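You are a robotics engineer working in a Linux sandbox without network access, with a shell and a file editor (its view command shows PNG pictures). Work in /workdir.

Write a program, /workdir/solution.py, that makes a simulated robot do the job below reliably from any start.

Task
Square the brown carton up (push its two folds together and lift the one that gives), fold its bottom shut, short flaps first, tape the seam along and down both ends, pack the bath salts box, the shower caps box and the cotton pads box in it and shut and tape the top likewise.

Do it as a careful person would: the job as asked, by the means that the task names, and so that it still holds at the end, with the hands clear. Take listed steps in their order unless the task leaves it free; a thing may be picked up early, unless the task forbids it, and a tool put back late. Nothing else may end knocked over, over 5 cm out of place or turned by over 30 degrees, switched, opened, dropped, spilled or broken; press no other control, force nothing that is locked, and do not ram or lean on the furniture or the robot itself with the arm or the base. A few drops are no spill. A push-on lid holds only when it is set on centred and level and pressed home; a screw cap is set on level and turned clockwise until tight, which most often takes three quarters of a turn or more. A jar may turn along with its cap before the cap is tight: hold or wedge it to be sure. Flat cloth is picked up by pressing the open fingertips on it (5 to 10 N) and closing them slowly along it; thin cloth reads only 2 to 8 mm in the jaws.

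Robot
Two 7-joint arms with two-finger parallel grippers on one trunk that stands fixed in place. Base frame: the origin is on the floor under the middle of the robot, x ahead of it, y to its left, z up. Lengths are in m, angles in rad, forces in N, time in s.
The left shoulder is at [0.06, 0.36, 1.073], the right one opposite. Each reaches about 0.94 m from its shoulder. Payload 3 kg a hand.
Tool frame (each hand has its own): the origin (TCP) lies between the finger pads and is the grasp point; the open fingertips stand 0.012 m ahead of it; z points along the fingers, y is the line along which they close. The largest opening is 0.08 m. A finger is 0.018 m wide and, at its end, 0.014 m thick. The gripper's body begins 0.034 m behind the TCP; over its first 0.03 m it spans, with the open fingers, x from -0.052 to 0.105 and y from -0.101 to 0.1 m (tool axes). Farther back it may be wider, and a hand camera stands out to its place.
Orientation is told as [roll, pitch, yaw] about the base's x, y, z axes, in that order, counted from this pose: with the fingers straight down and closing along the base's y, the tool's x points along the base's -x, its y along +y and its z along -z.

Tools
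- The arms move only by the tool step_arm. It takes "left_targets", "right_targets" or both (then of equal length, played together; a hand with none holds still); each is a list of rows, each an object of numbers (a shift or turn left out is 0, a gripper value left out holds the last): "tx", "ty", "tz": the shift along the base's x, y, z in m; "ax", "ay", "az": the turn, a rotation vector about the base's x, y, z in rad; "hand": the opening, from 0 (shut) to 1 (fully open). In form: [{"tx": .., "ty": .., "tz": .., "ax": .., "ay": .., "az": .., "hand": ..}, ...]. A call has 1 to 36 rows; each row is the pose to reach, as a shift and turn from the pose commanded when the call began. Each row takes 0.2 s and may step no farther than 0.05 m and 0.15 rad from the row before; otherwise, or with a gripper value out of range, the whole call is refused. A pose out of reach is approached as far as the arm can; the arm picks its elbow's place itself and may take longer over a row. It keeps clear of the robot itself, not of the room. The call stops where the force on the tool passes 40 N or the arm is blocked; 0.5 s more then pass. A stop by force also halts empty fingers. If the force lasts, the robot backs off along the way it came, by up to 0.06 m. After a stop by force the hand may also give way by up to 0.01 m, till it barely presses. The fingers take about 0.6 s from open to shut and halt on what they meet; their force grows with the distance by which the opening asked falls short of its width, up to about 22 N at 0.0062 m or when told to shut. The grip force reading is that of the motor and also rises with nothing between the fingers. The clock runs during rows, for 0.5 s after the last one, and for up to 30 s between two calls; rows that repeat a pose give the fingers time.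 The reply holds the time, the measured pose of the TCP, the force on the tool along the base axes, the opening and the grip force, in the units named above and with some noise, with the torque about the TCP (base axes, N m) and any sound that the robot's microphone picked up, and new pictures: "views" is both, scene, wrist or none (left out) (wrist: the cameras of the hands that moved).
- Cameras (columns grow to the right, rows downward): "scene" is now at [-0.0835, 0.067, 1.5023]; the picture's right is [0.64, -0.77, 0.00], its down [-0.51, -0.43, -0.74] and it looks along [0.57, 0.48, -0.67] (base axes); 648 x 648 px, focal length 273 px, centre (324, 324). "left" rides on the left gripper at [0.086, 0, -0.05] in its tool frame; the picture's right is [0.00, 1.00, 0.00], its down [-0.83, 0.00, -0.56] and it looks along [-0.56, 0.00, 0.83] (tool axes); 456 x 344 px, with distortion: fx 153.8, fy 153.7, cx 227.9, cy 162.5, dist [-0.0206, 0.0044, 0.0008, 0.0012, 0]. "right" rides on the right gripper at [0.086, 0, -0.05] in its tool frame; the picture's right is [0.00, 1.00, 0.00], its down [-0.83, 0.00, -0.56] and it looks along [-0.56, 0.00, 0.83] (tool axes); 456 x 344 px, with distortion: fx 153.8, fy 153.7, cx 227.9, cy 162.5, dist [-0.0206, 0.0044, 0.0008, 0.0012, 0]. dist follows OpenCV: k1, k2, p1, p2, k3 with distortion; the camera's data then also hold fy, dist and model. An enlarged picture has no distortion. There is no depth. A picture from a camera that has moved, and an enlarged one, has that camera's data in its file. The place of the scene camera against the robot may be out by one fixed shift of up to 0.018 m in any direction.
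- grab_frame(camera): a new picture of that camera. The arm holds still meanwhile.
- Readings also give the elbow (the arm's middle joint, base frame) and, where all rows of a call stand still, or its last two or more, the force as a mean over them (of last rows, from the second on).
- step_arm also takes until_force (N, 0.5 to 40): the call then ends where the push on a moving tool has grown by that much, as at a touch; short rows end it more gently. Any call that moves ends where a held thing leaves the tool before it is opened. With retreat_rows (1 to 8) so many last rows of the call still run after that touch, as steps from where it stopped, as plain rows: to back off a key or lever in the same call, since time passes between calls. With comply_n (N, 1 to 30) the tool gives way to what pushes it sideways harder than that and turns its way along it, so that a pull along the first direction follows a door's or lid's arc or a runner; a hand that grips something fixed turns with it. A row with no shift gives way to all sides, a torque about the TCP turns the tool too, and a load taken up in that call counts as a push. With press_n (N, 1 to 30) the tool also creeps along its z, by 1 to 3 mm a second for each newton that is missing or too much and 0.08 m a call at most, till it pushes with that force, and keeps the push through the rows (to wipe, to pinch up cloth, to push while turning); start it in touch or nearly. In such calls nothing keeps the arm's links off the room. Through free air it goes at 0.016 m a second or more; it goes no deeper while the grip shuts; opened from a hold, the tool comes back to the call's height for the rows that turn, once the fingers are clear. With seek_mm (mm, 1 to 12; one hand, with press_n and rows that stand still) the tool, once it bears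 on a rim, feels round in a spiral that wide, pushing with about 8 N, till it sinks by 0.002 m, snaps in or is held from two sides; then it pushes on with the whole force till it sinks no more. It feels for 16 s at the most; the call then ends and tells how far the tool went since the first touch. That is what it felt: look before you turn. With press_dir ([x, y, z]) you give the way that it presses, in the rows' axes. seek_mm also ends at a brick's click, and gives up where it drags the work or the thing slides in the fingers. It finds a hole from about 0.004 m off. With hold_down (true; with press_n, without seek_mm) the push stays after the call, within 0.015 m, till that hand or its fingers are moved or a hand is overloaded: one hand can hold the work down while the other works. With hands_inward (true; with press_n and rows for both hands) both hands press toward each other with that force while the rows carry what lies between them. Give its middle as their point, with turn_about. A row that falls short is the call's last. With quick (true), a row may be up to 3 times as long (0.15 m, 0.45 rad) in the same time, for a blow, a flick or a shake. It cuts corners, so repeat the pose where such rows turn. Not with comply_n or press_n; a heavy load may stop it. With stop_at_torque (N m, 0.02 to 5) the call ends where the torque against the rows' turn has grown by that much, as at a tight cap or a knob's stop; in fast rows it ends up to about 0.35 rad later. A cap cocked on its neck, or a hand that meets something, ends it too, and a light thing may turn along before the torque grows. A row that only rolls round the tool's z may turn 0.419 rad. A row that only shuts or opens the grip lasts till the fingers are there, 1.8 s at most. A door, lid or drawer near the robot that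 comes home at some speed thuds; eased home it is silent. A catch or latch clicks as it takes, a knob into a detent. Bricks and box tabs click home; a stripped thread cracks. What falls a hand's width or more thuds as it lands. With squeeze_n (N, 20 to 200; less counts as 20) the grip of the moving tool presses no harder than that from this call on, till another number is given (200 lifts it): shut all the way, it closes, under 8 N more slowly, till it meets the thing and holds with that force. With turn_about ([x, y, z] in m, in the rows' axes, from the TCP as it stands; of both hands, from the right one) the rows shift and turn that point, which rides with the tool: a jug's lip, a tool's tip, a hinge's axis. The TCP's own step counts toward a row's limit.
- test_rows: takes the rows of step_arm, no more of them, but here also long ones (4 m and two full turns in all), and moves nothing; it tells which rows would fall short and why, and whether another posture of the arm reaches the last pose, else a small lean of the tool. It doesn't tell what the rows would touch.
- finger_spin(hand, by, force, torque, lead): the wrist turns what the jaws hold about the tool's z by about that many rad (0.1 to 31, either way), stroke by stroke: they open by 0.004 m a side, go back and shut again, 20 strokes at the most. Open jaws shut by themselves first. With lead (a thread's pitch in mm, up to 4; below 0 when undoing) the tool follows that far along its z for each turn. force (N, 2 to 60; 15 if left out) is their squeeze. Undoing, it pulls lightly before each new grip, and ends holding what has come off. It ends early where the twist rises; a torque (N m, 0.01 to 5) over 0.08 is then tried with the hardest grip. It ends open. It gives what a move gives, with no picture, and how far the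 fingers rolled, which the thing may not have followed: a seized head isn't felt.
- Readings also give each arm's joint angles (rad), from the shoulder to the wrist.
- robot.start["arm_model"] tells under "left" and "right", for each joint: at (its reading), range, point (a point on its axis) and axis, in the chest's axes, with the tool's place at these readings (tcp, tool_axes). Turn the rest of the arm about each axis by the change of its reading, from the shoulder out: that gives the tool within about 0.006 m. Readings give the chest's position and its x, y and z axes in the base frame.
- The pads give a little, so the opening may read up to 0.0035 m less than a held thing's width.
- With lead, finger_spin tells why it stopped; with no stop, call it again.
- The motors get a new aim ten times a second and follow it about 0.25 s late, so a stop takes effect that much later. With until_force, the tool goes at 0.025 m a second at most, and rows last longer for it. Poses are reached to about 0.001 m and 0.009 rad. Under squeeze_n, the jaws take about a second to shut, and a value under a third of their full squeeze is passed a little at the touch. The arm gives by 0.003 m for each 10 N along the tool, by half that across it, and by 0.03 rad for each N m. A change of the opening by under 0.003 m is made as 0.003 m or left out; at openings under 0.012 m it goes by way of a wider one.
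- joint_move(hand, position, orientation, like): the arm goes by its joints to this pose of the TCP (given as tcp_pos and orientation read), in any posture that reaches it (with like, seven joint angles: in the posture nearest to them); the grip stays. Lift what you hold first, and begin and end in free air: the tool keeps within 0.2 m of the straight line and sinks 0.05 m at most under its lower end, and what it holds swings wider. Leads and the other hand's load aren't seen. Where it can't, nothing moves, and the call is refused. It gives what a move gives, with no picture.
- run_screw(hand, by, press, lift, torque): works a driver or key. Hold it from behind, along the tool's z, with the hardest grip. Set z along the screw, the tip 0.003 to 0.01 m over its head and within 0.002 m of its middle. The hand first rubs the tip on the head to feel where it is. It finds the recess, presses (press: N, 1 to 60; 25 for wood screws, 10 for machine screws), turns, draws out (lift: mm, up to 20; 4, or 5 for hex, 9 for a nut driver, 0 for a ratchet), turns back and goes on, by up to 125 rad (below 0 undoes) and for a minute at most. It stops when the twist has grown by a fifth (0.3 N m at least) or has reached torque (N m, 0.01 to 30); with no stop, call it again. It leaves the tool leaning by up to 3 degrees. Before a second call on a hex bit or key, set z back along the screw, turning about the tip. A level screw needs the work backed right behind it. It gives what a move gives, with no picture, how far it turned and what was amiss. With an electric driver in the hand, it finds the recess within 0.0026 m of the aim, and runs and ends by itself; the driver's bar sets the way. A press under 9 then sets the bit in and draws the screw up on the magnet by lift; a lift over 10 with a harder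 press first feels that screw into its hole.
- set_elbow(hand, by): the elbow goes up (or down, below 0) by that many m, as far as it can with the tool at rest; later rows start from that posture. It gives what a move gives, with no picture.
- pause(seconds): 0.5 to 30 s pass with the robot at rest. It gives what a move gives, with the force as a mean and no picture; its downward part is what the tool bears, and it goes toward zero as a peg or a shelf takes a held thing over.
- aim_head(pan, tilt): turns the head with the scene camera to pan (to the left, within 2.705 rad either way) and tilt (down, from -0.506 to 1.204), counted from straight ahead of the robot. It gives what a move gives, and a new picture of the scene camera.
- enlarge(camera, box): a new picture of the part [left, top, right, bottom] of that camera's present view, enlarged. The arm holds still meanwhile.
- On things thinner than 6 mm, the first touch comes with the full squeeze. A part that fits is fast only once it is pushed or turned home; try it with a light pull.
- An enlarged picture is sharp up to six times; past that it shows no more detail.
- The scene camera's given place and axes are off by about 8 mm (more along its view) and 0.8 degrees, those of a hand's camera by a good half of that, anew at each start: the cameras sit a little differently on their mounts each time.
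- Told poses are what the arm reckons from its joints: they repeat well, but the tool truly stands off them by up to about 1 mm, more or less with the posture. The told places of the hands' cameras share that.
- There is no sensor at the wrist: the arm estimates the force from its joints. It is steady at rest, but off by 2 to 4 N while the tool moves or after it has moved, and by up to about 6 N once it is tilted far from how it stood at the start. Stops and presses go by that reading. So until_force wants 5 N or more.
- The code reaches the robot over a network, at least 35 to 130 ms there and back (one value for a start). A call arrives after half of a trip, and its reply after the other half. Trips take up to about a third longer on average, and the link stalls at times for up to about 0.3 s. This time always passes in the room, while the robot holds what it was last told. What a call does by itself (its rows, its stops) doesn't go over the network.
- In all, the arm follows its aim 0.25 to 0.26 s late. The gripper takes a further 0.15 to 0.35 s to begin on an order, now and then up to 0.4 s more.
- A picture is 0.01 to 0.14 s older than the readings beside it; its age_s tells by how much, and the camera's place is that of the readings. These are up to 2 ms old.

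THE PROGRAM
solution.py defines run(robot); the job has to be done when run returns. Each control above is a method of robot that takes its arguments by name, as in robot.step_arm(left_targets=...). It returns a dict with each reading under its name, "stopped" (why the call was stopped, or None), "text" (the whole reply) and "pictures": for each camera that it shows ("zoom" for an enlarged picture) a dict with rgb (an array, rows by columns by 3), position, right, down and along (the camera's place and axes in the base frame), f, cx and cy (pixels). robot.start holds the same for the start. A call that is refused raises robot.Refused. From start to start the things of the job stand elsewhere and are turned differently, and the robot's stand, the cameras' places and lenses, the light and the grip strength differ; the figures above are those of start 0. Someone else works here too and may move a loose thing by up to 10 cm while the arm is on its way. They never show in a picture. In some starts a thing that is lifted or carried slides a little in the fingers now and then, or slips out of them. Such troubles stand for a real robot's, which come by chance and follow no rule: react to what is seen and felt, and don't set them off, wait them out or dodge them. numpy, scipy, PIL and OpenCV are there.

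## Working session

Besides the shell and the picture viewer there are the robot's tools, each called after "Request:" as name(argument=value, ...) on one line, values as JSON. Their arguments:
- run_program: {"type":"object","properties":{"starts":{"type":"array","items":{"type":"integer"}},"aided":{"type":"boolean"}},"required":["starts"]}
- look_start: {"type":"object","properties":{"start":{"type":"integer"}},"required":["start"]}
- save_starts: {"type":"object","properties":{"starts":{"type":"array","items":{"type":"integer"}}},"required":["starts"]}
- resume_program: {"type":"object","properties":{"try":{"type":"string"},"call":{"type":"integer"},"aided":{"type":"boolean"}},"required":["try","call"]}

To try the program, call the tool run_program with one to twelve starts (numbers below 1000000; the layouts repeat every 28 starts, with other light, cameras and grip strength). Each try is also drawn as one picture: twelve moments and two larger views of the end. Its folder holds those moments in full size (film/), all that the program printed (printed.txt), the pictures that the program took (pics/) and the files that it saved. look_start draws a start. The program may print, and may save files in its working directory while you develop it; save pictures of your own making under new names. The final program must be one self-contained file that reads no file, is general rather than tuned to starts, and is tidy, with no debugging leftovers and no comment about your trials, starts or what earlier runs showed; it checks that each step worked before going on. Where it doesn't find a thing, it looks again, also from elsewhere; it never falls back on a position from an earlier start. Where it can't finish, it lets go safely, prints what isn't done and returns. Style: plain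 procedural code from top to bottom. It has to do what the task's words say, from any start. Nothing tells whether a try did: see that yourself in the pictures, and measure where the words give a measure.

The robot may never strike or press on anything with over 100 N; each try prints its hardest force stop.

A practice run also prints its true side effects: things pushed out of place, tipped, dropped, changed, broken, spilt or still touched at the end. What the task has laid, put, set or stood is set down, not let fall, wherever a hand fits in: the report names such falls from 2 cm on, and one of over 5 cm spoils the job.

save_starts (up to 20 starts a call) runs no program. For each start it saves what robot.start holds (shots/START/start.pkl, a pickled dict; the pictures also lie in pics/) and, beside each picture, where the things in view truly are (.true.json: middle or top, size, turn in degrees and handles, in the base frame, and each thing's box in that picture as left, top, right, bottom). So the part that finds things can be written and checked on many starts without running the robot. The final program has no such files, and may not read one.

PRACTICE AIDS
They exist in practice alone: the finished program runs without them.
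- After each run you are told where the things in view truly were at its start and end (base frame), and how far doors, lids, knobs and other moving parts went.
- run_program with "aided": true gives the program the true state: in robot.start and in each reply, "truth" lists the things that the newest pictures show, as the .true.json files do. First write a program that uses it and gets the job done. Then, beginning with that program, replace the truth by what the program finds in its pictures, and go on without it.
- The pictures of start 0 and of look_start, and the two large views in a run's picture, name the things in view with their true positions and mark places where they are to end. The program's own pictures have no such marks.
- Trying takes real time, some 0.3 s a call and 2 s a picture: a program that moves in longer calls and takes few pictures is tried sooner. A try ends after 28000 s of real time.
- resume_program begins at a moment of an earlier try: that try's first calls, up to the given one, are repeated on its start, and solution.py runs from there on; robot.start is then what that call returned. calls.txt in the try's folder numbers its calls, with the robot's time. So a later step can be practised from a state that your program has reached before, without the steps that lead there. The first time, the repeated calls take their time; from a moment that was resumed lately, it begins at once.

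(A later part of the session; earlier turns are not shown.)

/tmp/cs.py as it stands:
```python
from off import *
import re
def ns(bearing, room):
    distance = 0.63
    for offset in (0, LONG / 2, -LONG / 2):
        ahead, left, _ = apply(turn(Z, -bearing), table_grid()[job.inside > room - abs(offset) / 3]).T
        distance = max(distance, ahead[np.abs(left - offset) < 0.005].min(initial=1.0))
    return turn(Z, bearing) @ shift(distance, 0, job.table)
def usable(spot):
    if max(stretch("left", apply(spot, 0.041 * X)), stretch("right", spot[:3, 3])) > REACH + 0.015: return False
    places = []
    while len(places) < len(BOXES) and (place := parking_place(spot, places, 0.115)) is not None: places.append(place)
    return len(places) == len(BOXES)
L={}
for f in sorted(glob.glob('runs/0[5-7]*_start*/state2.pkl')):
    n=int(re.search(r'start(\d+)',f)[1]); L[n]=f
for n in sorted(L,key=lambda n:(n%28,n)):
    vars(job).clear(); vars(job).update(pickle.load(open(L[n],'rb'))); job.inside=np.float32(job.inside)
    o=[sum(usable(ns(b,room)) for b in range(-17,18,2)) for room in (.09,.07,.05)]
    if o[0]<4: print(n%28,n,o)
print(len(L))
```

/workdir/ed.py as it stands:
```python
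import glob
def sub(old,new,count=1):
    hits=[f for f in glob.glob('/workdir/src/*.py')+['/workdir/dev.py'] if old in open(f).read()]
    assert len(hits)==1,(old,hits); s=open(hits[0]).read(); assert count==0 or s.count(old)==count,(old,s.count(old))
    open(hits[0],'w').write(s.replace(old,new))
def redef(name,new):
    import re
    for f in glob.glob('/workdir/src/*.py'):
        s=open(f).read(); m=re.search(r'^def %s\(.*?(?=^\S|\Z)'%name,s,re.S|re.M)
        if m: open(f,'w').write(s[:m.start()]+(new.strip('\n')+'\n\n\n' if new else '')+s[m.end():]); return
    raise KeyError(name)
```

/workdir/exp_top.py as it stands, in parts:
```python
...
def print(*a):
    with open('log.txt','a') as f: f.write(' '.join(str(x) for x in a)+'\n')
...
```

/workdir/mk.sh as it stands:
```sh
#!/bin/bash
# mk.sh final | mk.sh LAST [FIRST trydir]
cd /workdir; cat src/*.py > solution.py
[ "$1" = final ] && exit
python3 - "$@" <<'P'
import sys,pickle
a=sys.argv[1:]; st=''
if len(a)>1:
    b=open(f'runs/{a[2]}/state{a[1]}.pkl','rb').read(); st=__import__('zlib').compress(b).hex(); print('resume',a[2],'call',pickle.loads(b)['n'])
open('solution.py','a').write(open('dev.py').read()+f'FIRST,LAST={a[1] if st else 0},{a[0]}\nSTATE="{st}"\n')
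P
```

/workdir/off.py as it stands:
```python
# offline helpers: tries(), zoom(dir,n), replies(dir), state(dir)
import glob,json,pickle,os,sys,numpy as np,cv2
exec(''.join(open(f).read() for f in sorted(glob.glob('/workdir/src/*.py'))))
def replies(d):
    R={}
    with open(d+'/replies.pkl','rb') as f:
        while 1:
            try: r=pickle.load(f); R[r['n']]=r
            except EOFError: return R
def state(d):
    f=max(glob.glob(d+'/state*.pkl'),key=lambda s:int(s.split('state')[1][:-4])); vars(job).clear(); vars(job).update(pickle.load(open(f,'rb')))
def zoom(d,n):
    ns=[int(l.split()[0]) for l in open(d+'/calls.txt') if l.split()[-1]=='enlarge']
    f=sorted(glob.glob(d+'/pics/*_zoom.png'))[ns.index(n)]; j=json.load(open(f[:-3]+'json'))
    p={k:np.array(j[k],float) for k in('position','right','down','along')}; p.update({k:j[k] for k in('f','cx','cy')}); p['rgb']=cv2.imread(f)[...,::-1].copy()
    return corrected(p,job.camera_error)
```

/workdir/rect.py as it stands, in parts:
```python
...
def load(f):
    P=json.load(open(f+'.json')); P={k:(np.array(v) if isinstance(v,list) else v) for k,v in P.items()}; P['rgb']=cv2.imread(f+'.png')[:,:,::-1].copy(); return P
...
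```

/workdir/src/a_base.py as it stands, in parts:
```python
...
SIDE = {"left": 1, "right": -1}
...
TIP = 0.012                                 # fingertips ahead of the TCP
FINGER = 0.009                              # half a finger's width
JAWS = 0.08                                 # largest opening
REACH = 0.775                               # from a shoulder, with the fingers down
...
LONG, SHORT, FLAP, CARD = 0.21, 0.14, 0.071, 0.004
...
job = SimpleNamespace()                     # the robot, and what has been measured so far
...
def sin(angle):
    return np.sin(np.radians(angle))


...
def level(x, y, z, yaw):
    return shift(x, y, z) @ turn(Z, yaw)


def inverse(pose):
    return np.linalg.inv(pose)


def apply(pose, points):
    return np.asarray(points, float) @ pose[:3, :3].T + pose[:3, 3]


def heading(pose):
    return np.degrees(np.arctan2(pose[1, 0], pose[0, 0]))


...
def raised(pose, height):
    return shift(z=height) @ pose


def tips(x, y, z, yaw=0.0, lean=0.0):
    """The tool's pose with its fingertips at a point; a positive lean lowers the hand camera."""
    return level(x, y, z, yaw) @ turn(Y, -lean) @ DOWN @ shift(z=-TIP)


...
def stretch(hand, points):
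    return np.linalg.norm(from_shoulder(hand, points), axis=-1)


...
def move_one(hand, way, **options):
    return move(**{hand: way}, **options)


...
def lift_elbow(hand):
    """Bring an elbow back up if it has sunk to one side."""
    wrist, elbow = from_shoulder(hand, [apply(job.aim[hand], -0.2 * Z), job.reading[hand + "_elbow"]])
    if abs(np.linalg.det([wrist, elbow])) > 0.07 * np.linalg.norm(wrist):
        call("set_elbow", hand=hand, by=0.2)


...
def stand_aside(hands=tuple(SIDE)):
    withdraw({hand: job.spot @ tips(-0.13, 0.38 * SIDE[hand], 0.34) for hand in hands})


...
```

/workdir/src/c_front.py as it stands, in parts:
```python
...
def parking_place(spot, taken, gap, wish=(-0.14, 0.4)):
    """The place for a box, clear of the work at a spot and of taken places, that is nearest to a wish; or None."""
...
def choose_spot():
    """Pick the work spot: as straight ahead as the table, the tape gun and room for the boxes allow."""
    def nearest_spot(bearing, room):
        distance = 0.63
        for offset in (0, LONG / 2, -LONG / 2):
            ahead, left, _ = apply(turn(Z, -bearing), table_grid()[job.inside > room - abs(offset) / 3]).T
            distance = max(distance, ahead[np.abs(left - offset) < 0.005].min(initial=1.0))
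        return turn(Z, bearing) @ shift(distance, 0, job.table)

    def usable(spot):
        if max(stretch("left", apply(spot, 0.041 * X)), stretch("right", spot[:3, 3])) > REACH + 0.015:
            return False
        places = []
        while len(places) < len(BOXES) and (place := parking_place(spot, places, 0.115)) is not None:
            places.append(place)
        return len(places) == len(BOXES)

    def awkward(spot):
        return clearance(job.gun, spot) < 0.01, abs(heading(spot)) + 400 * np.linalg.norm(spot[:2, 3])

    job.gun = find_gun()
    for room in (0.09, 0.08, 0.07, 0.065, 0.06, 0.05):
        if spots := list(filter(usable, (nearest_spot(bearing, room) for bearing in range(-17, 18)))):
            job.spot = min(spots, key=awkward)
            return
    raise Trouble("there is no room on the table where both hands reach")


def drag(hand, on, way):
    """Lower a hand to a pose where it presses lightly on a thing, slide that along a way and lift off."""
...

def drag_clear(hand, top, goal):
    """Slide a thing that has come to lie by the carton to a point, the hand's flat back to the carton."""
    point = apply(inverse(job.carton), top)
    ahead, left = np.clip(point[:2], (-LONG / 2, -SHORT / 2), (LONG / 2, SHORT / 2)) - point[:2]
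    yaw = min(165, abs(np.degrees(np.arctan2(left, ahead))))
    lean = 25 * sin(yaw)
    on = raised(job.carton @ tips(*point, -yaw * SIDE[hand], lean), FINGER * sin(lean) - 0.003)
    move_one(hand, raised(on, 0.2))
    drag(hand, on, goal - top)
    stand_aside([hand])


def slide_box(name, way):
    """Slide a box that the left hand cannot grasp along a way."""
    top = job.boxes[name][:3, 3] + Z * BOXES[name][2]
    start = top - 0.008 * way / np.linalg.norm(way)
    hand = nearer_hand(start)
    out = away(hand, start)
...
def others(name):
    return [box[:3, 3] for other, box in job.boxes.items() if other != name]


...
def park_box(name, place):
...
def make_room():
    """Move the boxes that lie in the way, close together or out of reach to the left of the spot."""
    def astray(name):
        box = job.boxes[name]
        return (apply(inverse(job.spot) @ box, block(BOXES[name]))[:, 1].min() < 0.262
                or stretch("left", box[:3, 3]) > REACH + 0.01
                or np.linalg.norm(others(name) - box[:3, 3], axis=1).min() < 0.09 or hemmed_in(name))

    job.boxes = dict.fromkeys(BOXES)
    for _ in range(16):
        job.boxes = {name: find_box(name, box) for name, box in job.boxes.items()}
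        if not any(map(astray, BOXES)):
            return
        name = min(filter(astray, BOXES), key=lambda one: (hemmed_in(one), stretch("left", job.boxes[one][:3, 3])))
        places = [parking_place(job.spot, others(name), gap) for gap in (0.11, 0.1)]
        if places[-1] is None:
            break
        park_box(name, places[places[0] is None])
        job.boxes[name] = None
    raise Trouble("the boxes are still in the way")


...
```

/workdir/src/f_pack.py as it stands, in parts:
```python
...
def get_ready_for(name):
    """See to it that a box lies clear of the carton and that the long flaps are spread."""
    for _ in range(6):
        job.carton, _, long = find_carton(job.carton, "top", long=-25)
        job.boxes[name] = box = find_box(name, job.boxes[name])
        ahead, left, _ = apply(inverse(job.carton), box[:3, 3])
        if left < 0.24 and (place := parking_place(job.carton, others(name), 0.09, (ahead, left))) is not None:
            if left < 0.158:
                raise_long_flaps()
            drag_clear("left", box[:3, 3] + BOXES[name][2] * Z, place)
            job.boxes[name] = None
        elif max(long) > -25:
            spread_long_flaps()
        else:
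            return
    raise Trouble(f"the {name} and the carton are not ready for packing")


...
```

```bash
cd /workdir && python3 - <<'E'
from ed import *
sub("""    def usable(spot):
""","""    def usable(spot, gap):
""")
sub("(place := parking_place(spot, places, 0.115))","(place := parking_place(spot, places, gap))")
sub("""    for room in (0.09, 0.08, 0.07, 0.065, 0.06, 0.05):
        if spots := list(filter(usable, (nearest_spot(bearing, room) for bearing in range(-17, 18)))):
            job.spot = min(spots, key=awkward)
""","""    for gap, room in itertools.product((0.115, 0.105, 0.095), (0.09, 0.08, 0.07, 0.06, 0.05)):
        spots = [nearest_spot(bearing, room) for bearing in range(-17, 18)]
        if spots := [spot for spot in spots if usable(spot, gap)]:
            job.spot = min(spots, key=awkward)
""")
sub("""        places = [parking_place(job.spot, others(name), gap) for gap in (0.11, 0.1)]
        if places[-1] is None:
            break
        park_box(name, places[places[0] is None])
""","""        places = [parking_place(job.spot, others(name), gap) for gap in (0.11, 0.1, 0.094)]
        if places[-1] is None:
            break
        park_box(name, next(place for place in places if place is not None))
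""")
E
cat > /tmp/cs3.py <<'E'
exec(open('/tmp/cs.py').read().split('for n in sorted(L')[0])
for n in sorted(L,key=lambda n:(n%28,n)):
    if n not in (56,58,60,61,39,45,50,43): continue
    o=[]
    for er in (0,.01,.02):
        vars(job).clear(); vars(job).update(pickle.load(open(L[n],'rb'))); job.inside=np.float32(job.inside)-er
        find_gun=lambda:level(.6,-.6,0,0)
        try: choose_spot(); o.append('%d/%d'%(heading(job.spot),1000*np.linalg.norm(job.spot[:2,3])))
        except Trouble: o.append('none')
    print(n%28,n,o)
E
python3 - < /tmp/cs3.py
```

```text
Traceback (most recent call last):
  File "<string>", line 162, in call
AttributeError: 'types.SimpleNamespace' object has no attribute 'robot'

During handling of the above exception, another exception occurred:

Traceback (most recent call last):
  File "<stdin>", line 8, in <module>
  File "<string>", line 669, in choose_spot
  File "<string>", line 448, in find_gun
  File "<string>", line 419, in find
  File "<string>", line 384, in spot_colour
  File "<string>", line 285, in look_round
  File "<string>", line 280, in photograph
  File "<string>", line 163, in call
AttributeError: 'types.SimpleNamespace' object has no attribute 'robot'
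```

```bash
cd /workdir && sed -i 's/        find_gun=lambda/        import off; off.find_gun=lambda/' /tmp/cs3.py && python3 - < /tmp/cs3.py
```

```text
0 56 ['15/657', '15/657', '15/657']
2 58 ['-8/629', '-9/630', '-10/630']
4 60 ['-12/630', '-13/630', '-13/629']
5 61 ['-13/629', '-13/629', '-13/630']
11 39 ['-8/629', '-9/630', '-13/629']
15 43 ['0/685', '0/700', '0/710']
17 45 ['-7/630', '-8/629', '-9/630']
22 50 ['-9/649', '-10/641', '-13/630']
```

```bash
cd /workdir; python3 - <<'E'
import pickle,glob,numpy as np
s=pickle.load(open(sorted(glob.glob('shots/*/start.pkl'))[0],'rb'))
m=s['arm_model']['left']
for k,v in m.items(): print(k, v if not isinstance(v,list) or len(v)<4 else [ (j['point'],j['range']) for j in v])
E
grep -h "out of reach" runs/0[4-7]*/log.txt | cut -c1-220 | sort | uniq | tail -20
```

```text
   [343] right hand out of reach, approached as far as the arm can: row 29 (row 29: joint 4 at its end (1 is at the shoulder); short by 0.007 m and 0.0 rad)
   [353] right hand out of reach, approached as far as the arm can: row 14 (row 14: joint 2, 6 at its end (1 is at the shoulder); short by 0.009 m and 0.052 rad) / the left forearm leant on something, up to 6 N
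   [394] right hand out of reach, approached as far as the arm can: row 13 (row 13: joint 2, 6 at its end (1 is at the shoulder); short by 0.007 m and 0.035 rad)
   [48] left hand out of reach, approached as far as the arm can: row 1
   [63] left hand out of reach, approached as far as the arm can: row 1
   [63] left hand out of reach, approached as far as the arm can: row 14 (row 14: the arm is stretched; short by 0.007 m and 0.0 rad)
   [76] right hand out of reach, approached as far as the arm can: row 18 (row 18: the arm is stretched; short by 0.009 m and 0.017 rad)
   [88] left hand out of reach, approached as far as the arm can: row 1
   [91] left hand out of reach, approached as far as the arm can: row 1
FAIL @131 Trouble('a pose is out of reach') [('tape', 1143), ('put_gun_down', 1061), ('move', 207)] w93 b:93,96,49,50 t:0,0,1,0 [-0.264, -0.349, 0.201, 2.375, 0.075, 1.108, -0.108] [0.126, 1.169, -0.12, 0.461, 0.276, 1.7
FAIL @135 Trouble('a pose is out of reach') [('fold_short_flaps', 815), ('swivel', 784), ('move_one', 202), ('move', 187)] w90 b:90,86,0,0 t:0,0,0,0 [0.244, 1.072, 0.742, 0.524, -0.641, 1.665, -0.899] [0.398, -0.169, -0.
FAIL @153 Trouble('a pose is out of reach') [('tape', 1051), ('pick_gun', 952), ('move', 193)] w93 b:97,92,48,51 t:0,0,1,1 [-0.309, -0.161, 0.258, 2.185, 0.04, 1.117, -0.07] [-0.279, 1.255, -0.305, 0.459, 0.291, 1.45, -0
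FAIL @165 Trouble('a pose is out of reach') [('tape', 1274), ('put_gun_down', 1168), ('move', 213)] w93 b:96,94,89,90 t:0,0,-,1 [0.454, 0.414, 0.178, 1.944, -0.099, 0.784, 0.686] [0.136, 1.093, 0.632, 1.124, 2.634, 0.991
FAIL @173 Trouble('a pose is out of reach') [('_rec', 1460), ('recover_gun', 1103), ('drag_clear', 663), ('move_one', 226), ('move', 211)]  [-0.653, -0.255, 0.712, 2.199, 0.173, 1.14, -0.169] [-0.325, 0.984, -0.201, 0.49
FAIL @196 Trouble('a pose is out of reach') [('tape', 1258), ('recover_gun', 1117), ('drag_clear', 677), ('move_one', 226), ('move', 211)] w93 b:96,94,52,53 t:0,0,1,1 [0.091, -0.332, -0.127, 2.391, -0.045, 1.084, -0.009]
FAIL @200 Trouble('a pose is out of reach') [('tape', 1269), ('recover_gun', 1124), ('drag_clear', 683), ('move_one', 228), ('move', 213)] w93 b:96,94,48,49 t:0,1,1,0 [0.016, -0.548, -0.307, 2.347, -0.168, 1.319, -0.209]
FAIL @244 Trouble('a pose is out of reach') [('pack', 1387), ('put_in', 1365), ('get_ready_for', 1349), ('drag_clear', 693), ('move_one', 228), ('move', 213)] w91 b:90,94,90,90 t:0,0,-46,-46 [0.0, 1.19, 0.782, 0.497, -0.
FAIL @343 Trouble('a pose is out of reach') [('_rec', 1460), ('recover_gun', 1106), ('lay_out_gun', 1085), ('move', 211)] w91 b:89,89,90,90 t:87,87,48,51 [-2.779, 0.641, 2.564, 2.335, -0.335, 1.375, -0.049] [-1.288, -1.4
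FAIL @63 Trouble('a pose is out of reach') [('make_room', 632), ('draw_nearer', 578), ('move_one', 197), ('move', 182)] w178 b:0,0,0,0 t:0,-,0,0 [0.3, 1.477, 0.106, 0.476, -0.14, 0.497, 0.04] [0.276, -0.166, -0.305, 2.18
FAIL @76 Trouble('a pose is out of reach') [('make_room', 695), ('park_box', 667), ('pick_box', 642), ('slide_box', 614), ('move_one', 208), ('move', 193)] w178 b:0,0,0,0 t:0,-,0,0 [-0.468, -0.173, 0.407, 2.189, 0.077, 1Traceback (most recent call last):
  File "<stdin>", line 4, in <module>
TypeError: 'float' object is not subscriptable
```

```bash
cd /workdir && python3 - <<'E'
import pickle,glob,numpy as np
s=pickle.load(open(sorted(glob.glob('shots/*/start.pkl'))[0],'rb'))
print(s['arm_model']['left'])
E
grep -l "drag_clear" runs/0[4-7]*/log.txt; for d in $(grep -l "drag_clear" runs/0[4-7]*/log.txt); do grep -B3 "^FAIL" $d | cut -c1-170; done
```

```text
{'at': [-0.46199, -0.46478, 0.02601, 2.53631, 0.01414, 1.07076, -0.44262], 'range': [[-2.86234, 2.86234], [-1.72788, 1.72788], [-2.86234, 2.86234], [0.10472, 3.03687], [-2.86234, 2.86234], [-0.57596, 3.12414], [-3.64774, 2.07694]], 'point': [[0.06, 0.36, 0.0], [0.06, 0.36, 0.0], [-0.0668, 0.2969, 0.2825], [0.0001, 0.3278, 0.3194], [0.3404, 0.4889, 0.2074], [0.3404, 0.4889, 0.2074], [0.4198, 0.5267, 0.1004]], 'axis': [[0.0, 0.0, -1.0], [-0.4457, 0.8952, 0.0], [0.4013, 0.1998, -0.8939], [-0.4247, 0.9053, 0.0117], [-0.7918, -0.3776, 0.4801], [-0.4308, 0.9024, -0.0007], [0.0003, 0.0009, 1.0]], 'slides': [False, False, False, False, False, False, False], 'tcp': [0.4197, 0.5266, 0.0004], 'tool_axes': [[-1.0, -0.0028, 0.0003], [-0.0028, 1.0, -0.0009], [-0.0003, -0.0009, -1.0]]}
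runs/060_start39/log.txt
runs/070_start47/log.txt
runs/071_start47/log.txt
runs/075_start58/log.txt
169 CARTON (514,-172) 60 q0.63 [ 77.  90. 150. 128. 121.]  
172 tape g (980,-766) 35 q0.70 err(501,-373) 55.8 z-314.8 tilt21
   [173] right hand out of reach, approached as far as the arm can: row 11 (row 11: the arm is stretched; short by 0.008 m and 0.035 rad)
FAIL @173 Trouble('a pose is out of reach') [('_rec', 1460), ('recover_gun', 1103), ('drag_clear', 663), ('move_one', 226), ('move', 211)]  [-0.653, -0.255, 0.712, 2.199,
194 CARTON (581,20) -13 q0.95 [  3.  42.  84. 115. 128.] err(1,0) 0.6 w93 b:96,94,52,53 t:0,0,1,1
195 tape g (962,-306) 14 q0.96 err(0,1) 0.1 z-0.1
   [196] right hand out of reach, approached as far as the arm can: row 14 (row 14: the arm is stretched; short by 0.013 m and 0.052 rad)
FAIL @196 Trouble('a pose is out of reach') [('tape', 1258), ('recover_gun', 1117), ('drag_clear', 677), ('move_one', 226), ('move', 211)] w93 b:96,94,52,53 t:0,0,1,1 [0.
198 spot left tape g (854,150) full 0.32 
199 tape g (899,216) 86 q0.63 err(88,160) 35.5 z63.9 tilt90
   [200] right hand out of reach, approached as far as the arm can: row 17 (row 17: the arm is stretched; short by 0.035 m and 0.07 rad)
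FAIL @200 Trouble('a pose is out of reach') [('tape', 1269), ('recover_gun', 1124), ('drag_clear', 683), ('move_one', 228), ('move', 213)] w93 b:96,94,48,49 t:0,1,1,0 [0.
242 CARTON (627,-89) 3 q0.97 [ -1.   2.  24. -45. -45.] err(1,0) -0.3 w91 b:90,94,90,90 t:0,0,-46,-46
243 bath s (805,121) -5 q0.62 err(0,2) 2.8 z0.5
   [244] left hand out of reach, approached as far as the arm can: row 16 (row 16: the arm is stretched; short by 0.007 m and 0.035 rad)
FAIL @244 Trouble('a pose is out of reach') [('pack', 1387), ('put_in', 1365), ('get_ready_for', 1349), ('drag_clear', 693), ('move_one', 228), ('move', 213)] w91 b:90,94
```

```bash
cd /workdir && python3 - <<'E'
from ed import *
redef("drag_clear",'''def drag_clear(hand, top, goal):
    """Slide a thing that has come to lie by the carton to a point, the hand's flat back to the carton."""
    def pressing(lean):
        return raised(job.carton @ tips(*point, -yaw * SIDE[hand], lean), FINGER * sin(abs(lean)) - 0.003)

    def awkward(lean):
        wrist = apply(pressing(lean), -WRIST * Z)
        return max(REACH, *stretch(hand, [wrist, wrist + goal - top])), abs(lean - 25 * sin(yaw))

    point = apply(inverse(job.carton), top)
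    ahead, left = np.clip(point[:2], (-LONG / 2, -SHORT / 2), (LONG / 2, SHORT / 2)) - point[:2]
    yaw = min(165, abs(np.degrees(np.arctan2(left, ahead))))
    on = pressing(min(range(-10, 26), key=awkward))
    move_one(hand, raised(on, 0.2))
    drag(hand, on, goal - top)
    stand_aside([hand])
''')
sub("apply(job.aim[hand], -0.2 * Z)","apply(job.aim[hand], -WRIST * Z)")
sub("FINGER = 0.009 ","WRIST = 0.2                                 # the wrist behind the TCP\nFINGER = 0.009 ")
sub("""        if left < 0.24 and (place := parking_place(job.carton, others(name), 0.09, (ahead, left))) is not None:
""","""        place = parking_place(job.carton, others(name), 0.09, (ahead, left))
        if left < 0.24 and stretch("left", box[:3, 3]) < REACH + 0.01 and place is not None:
""")
E
./mk.sh 14
```

```text
(no output)
```

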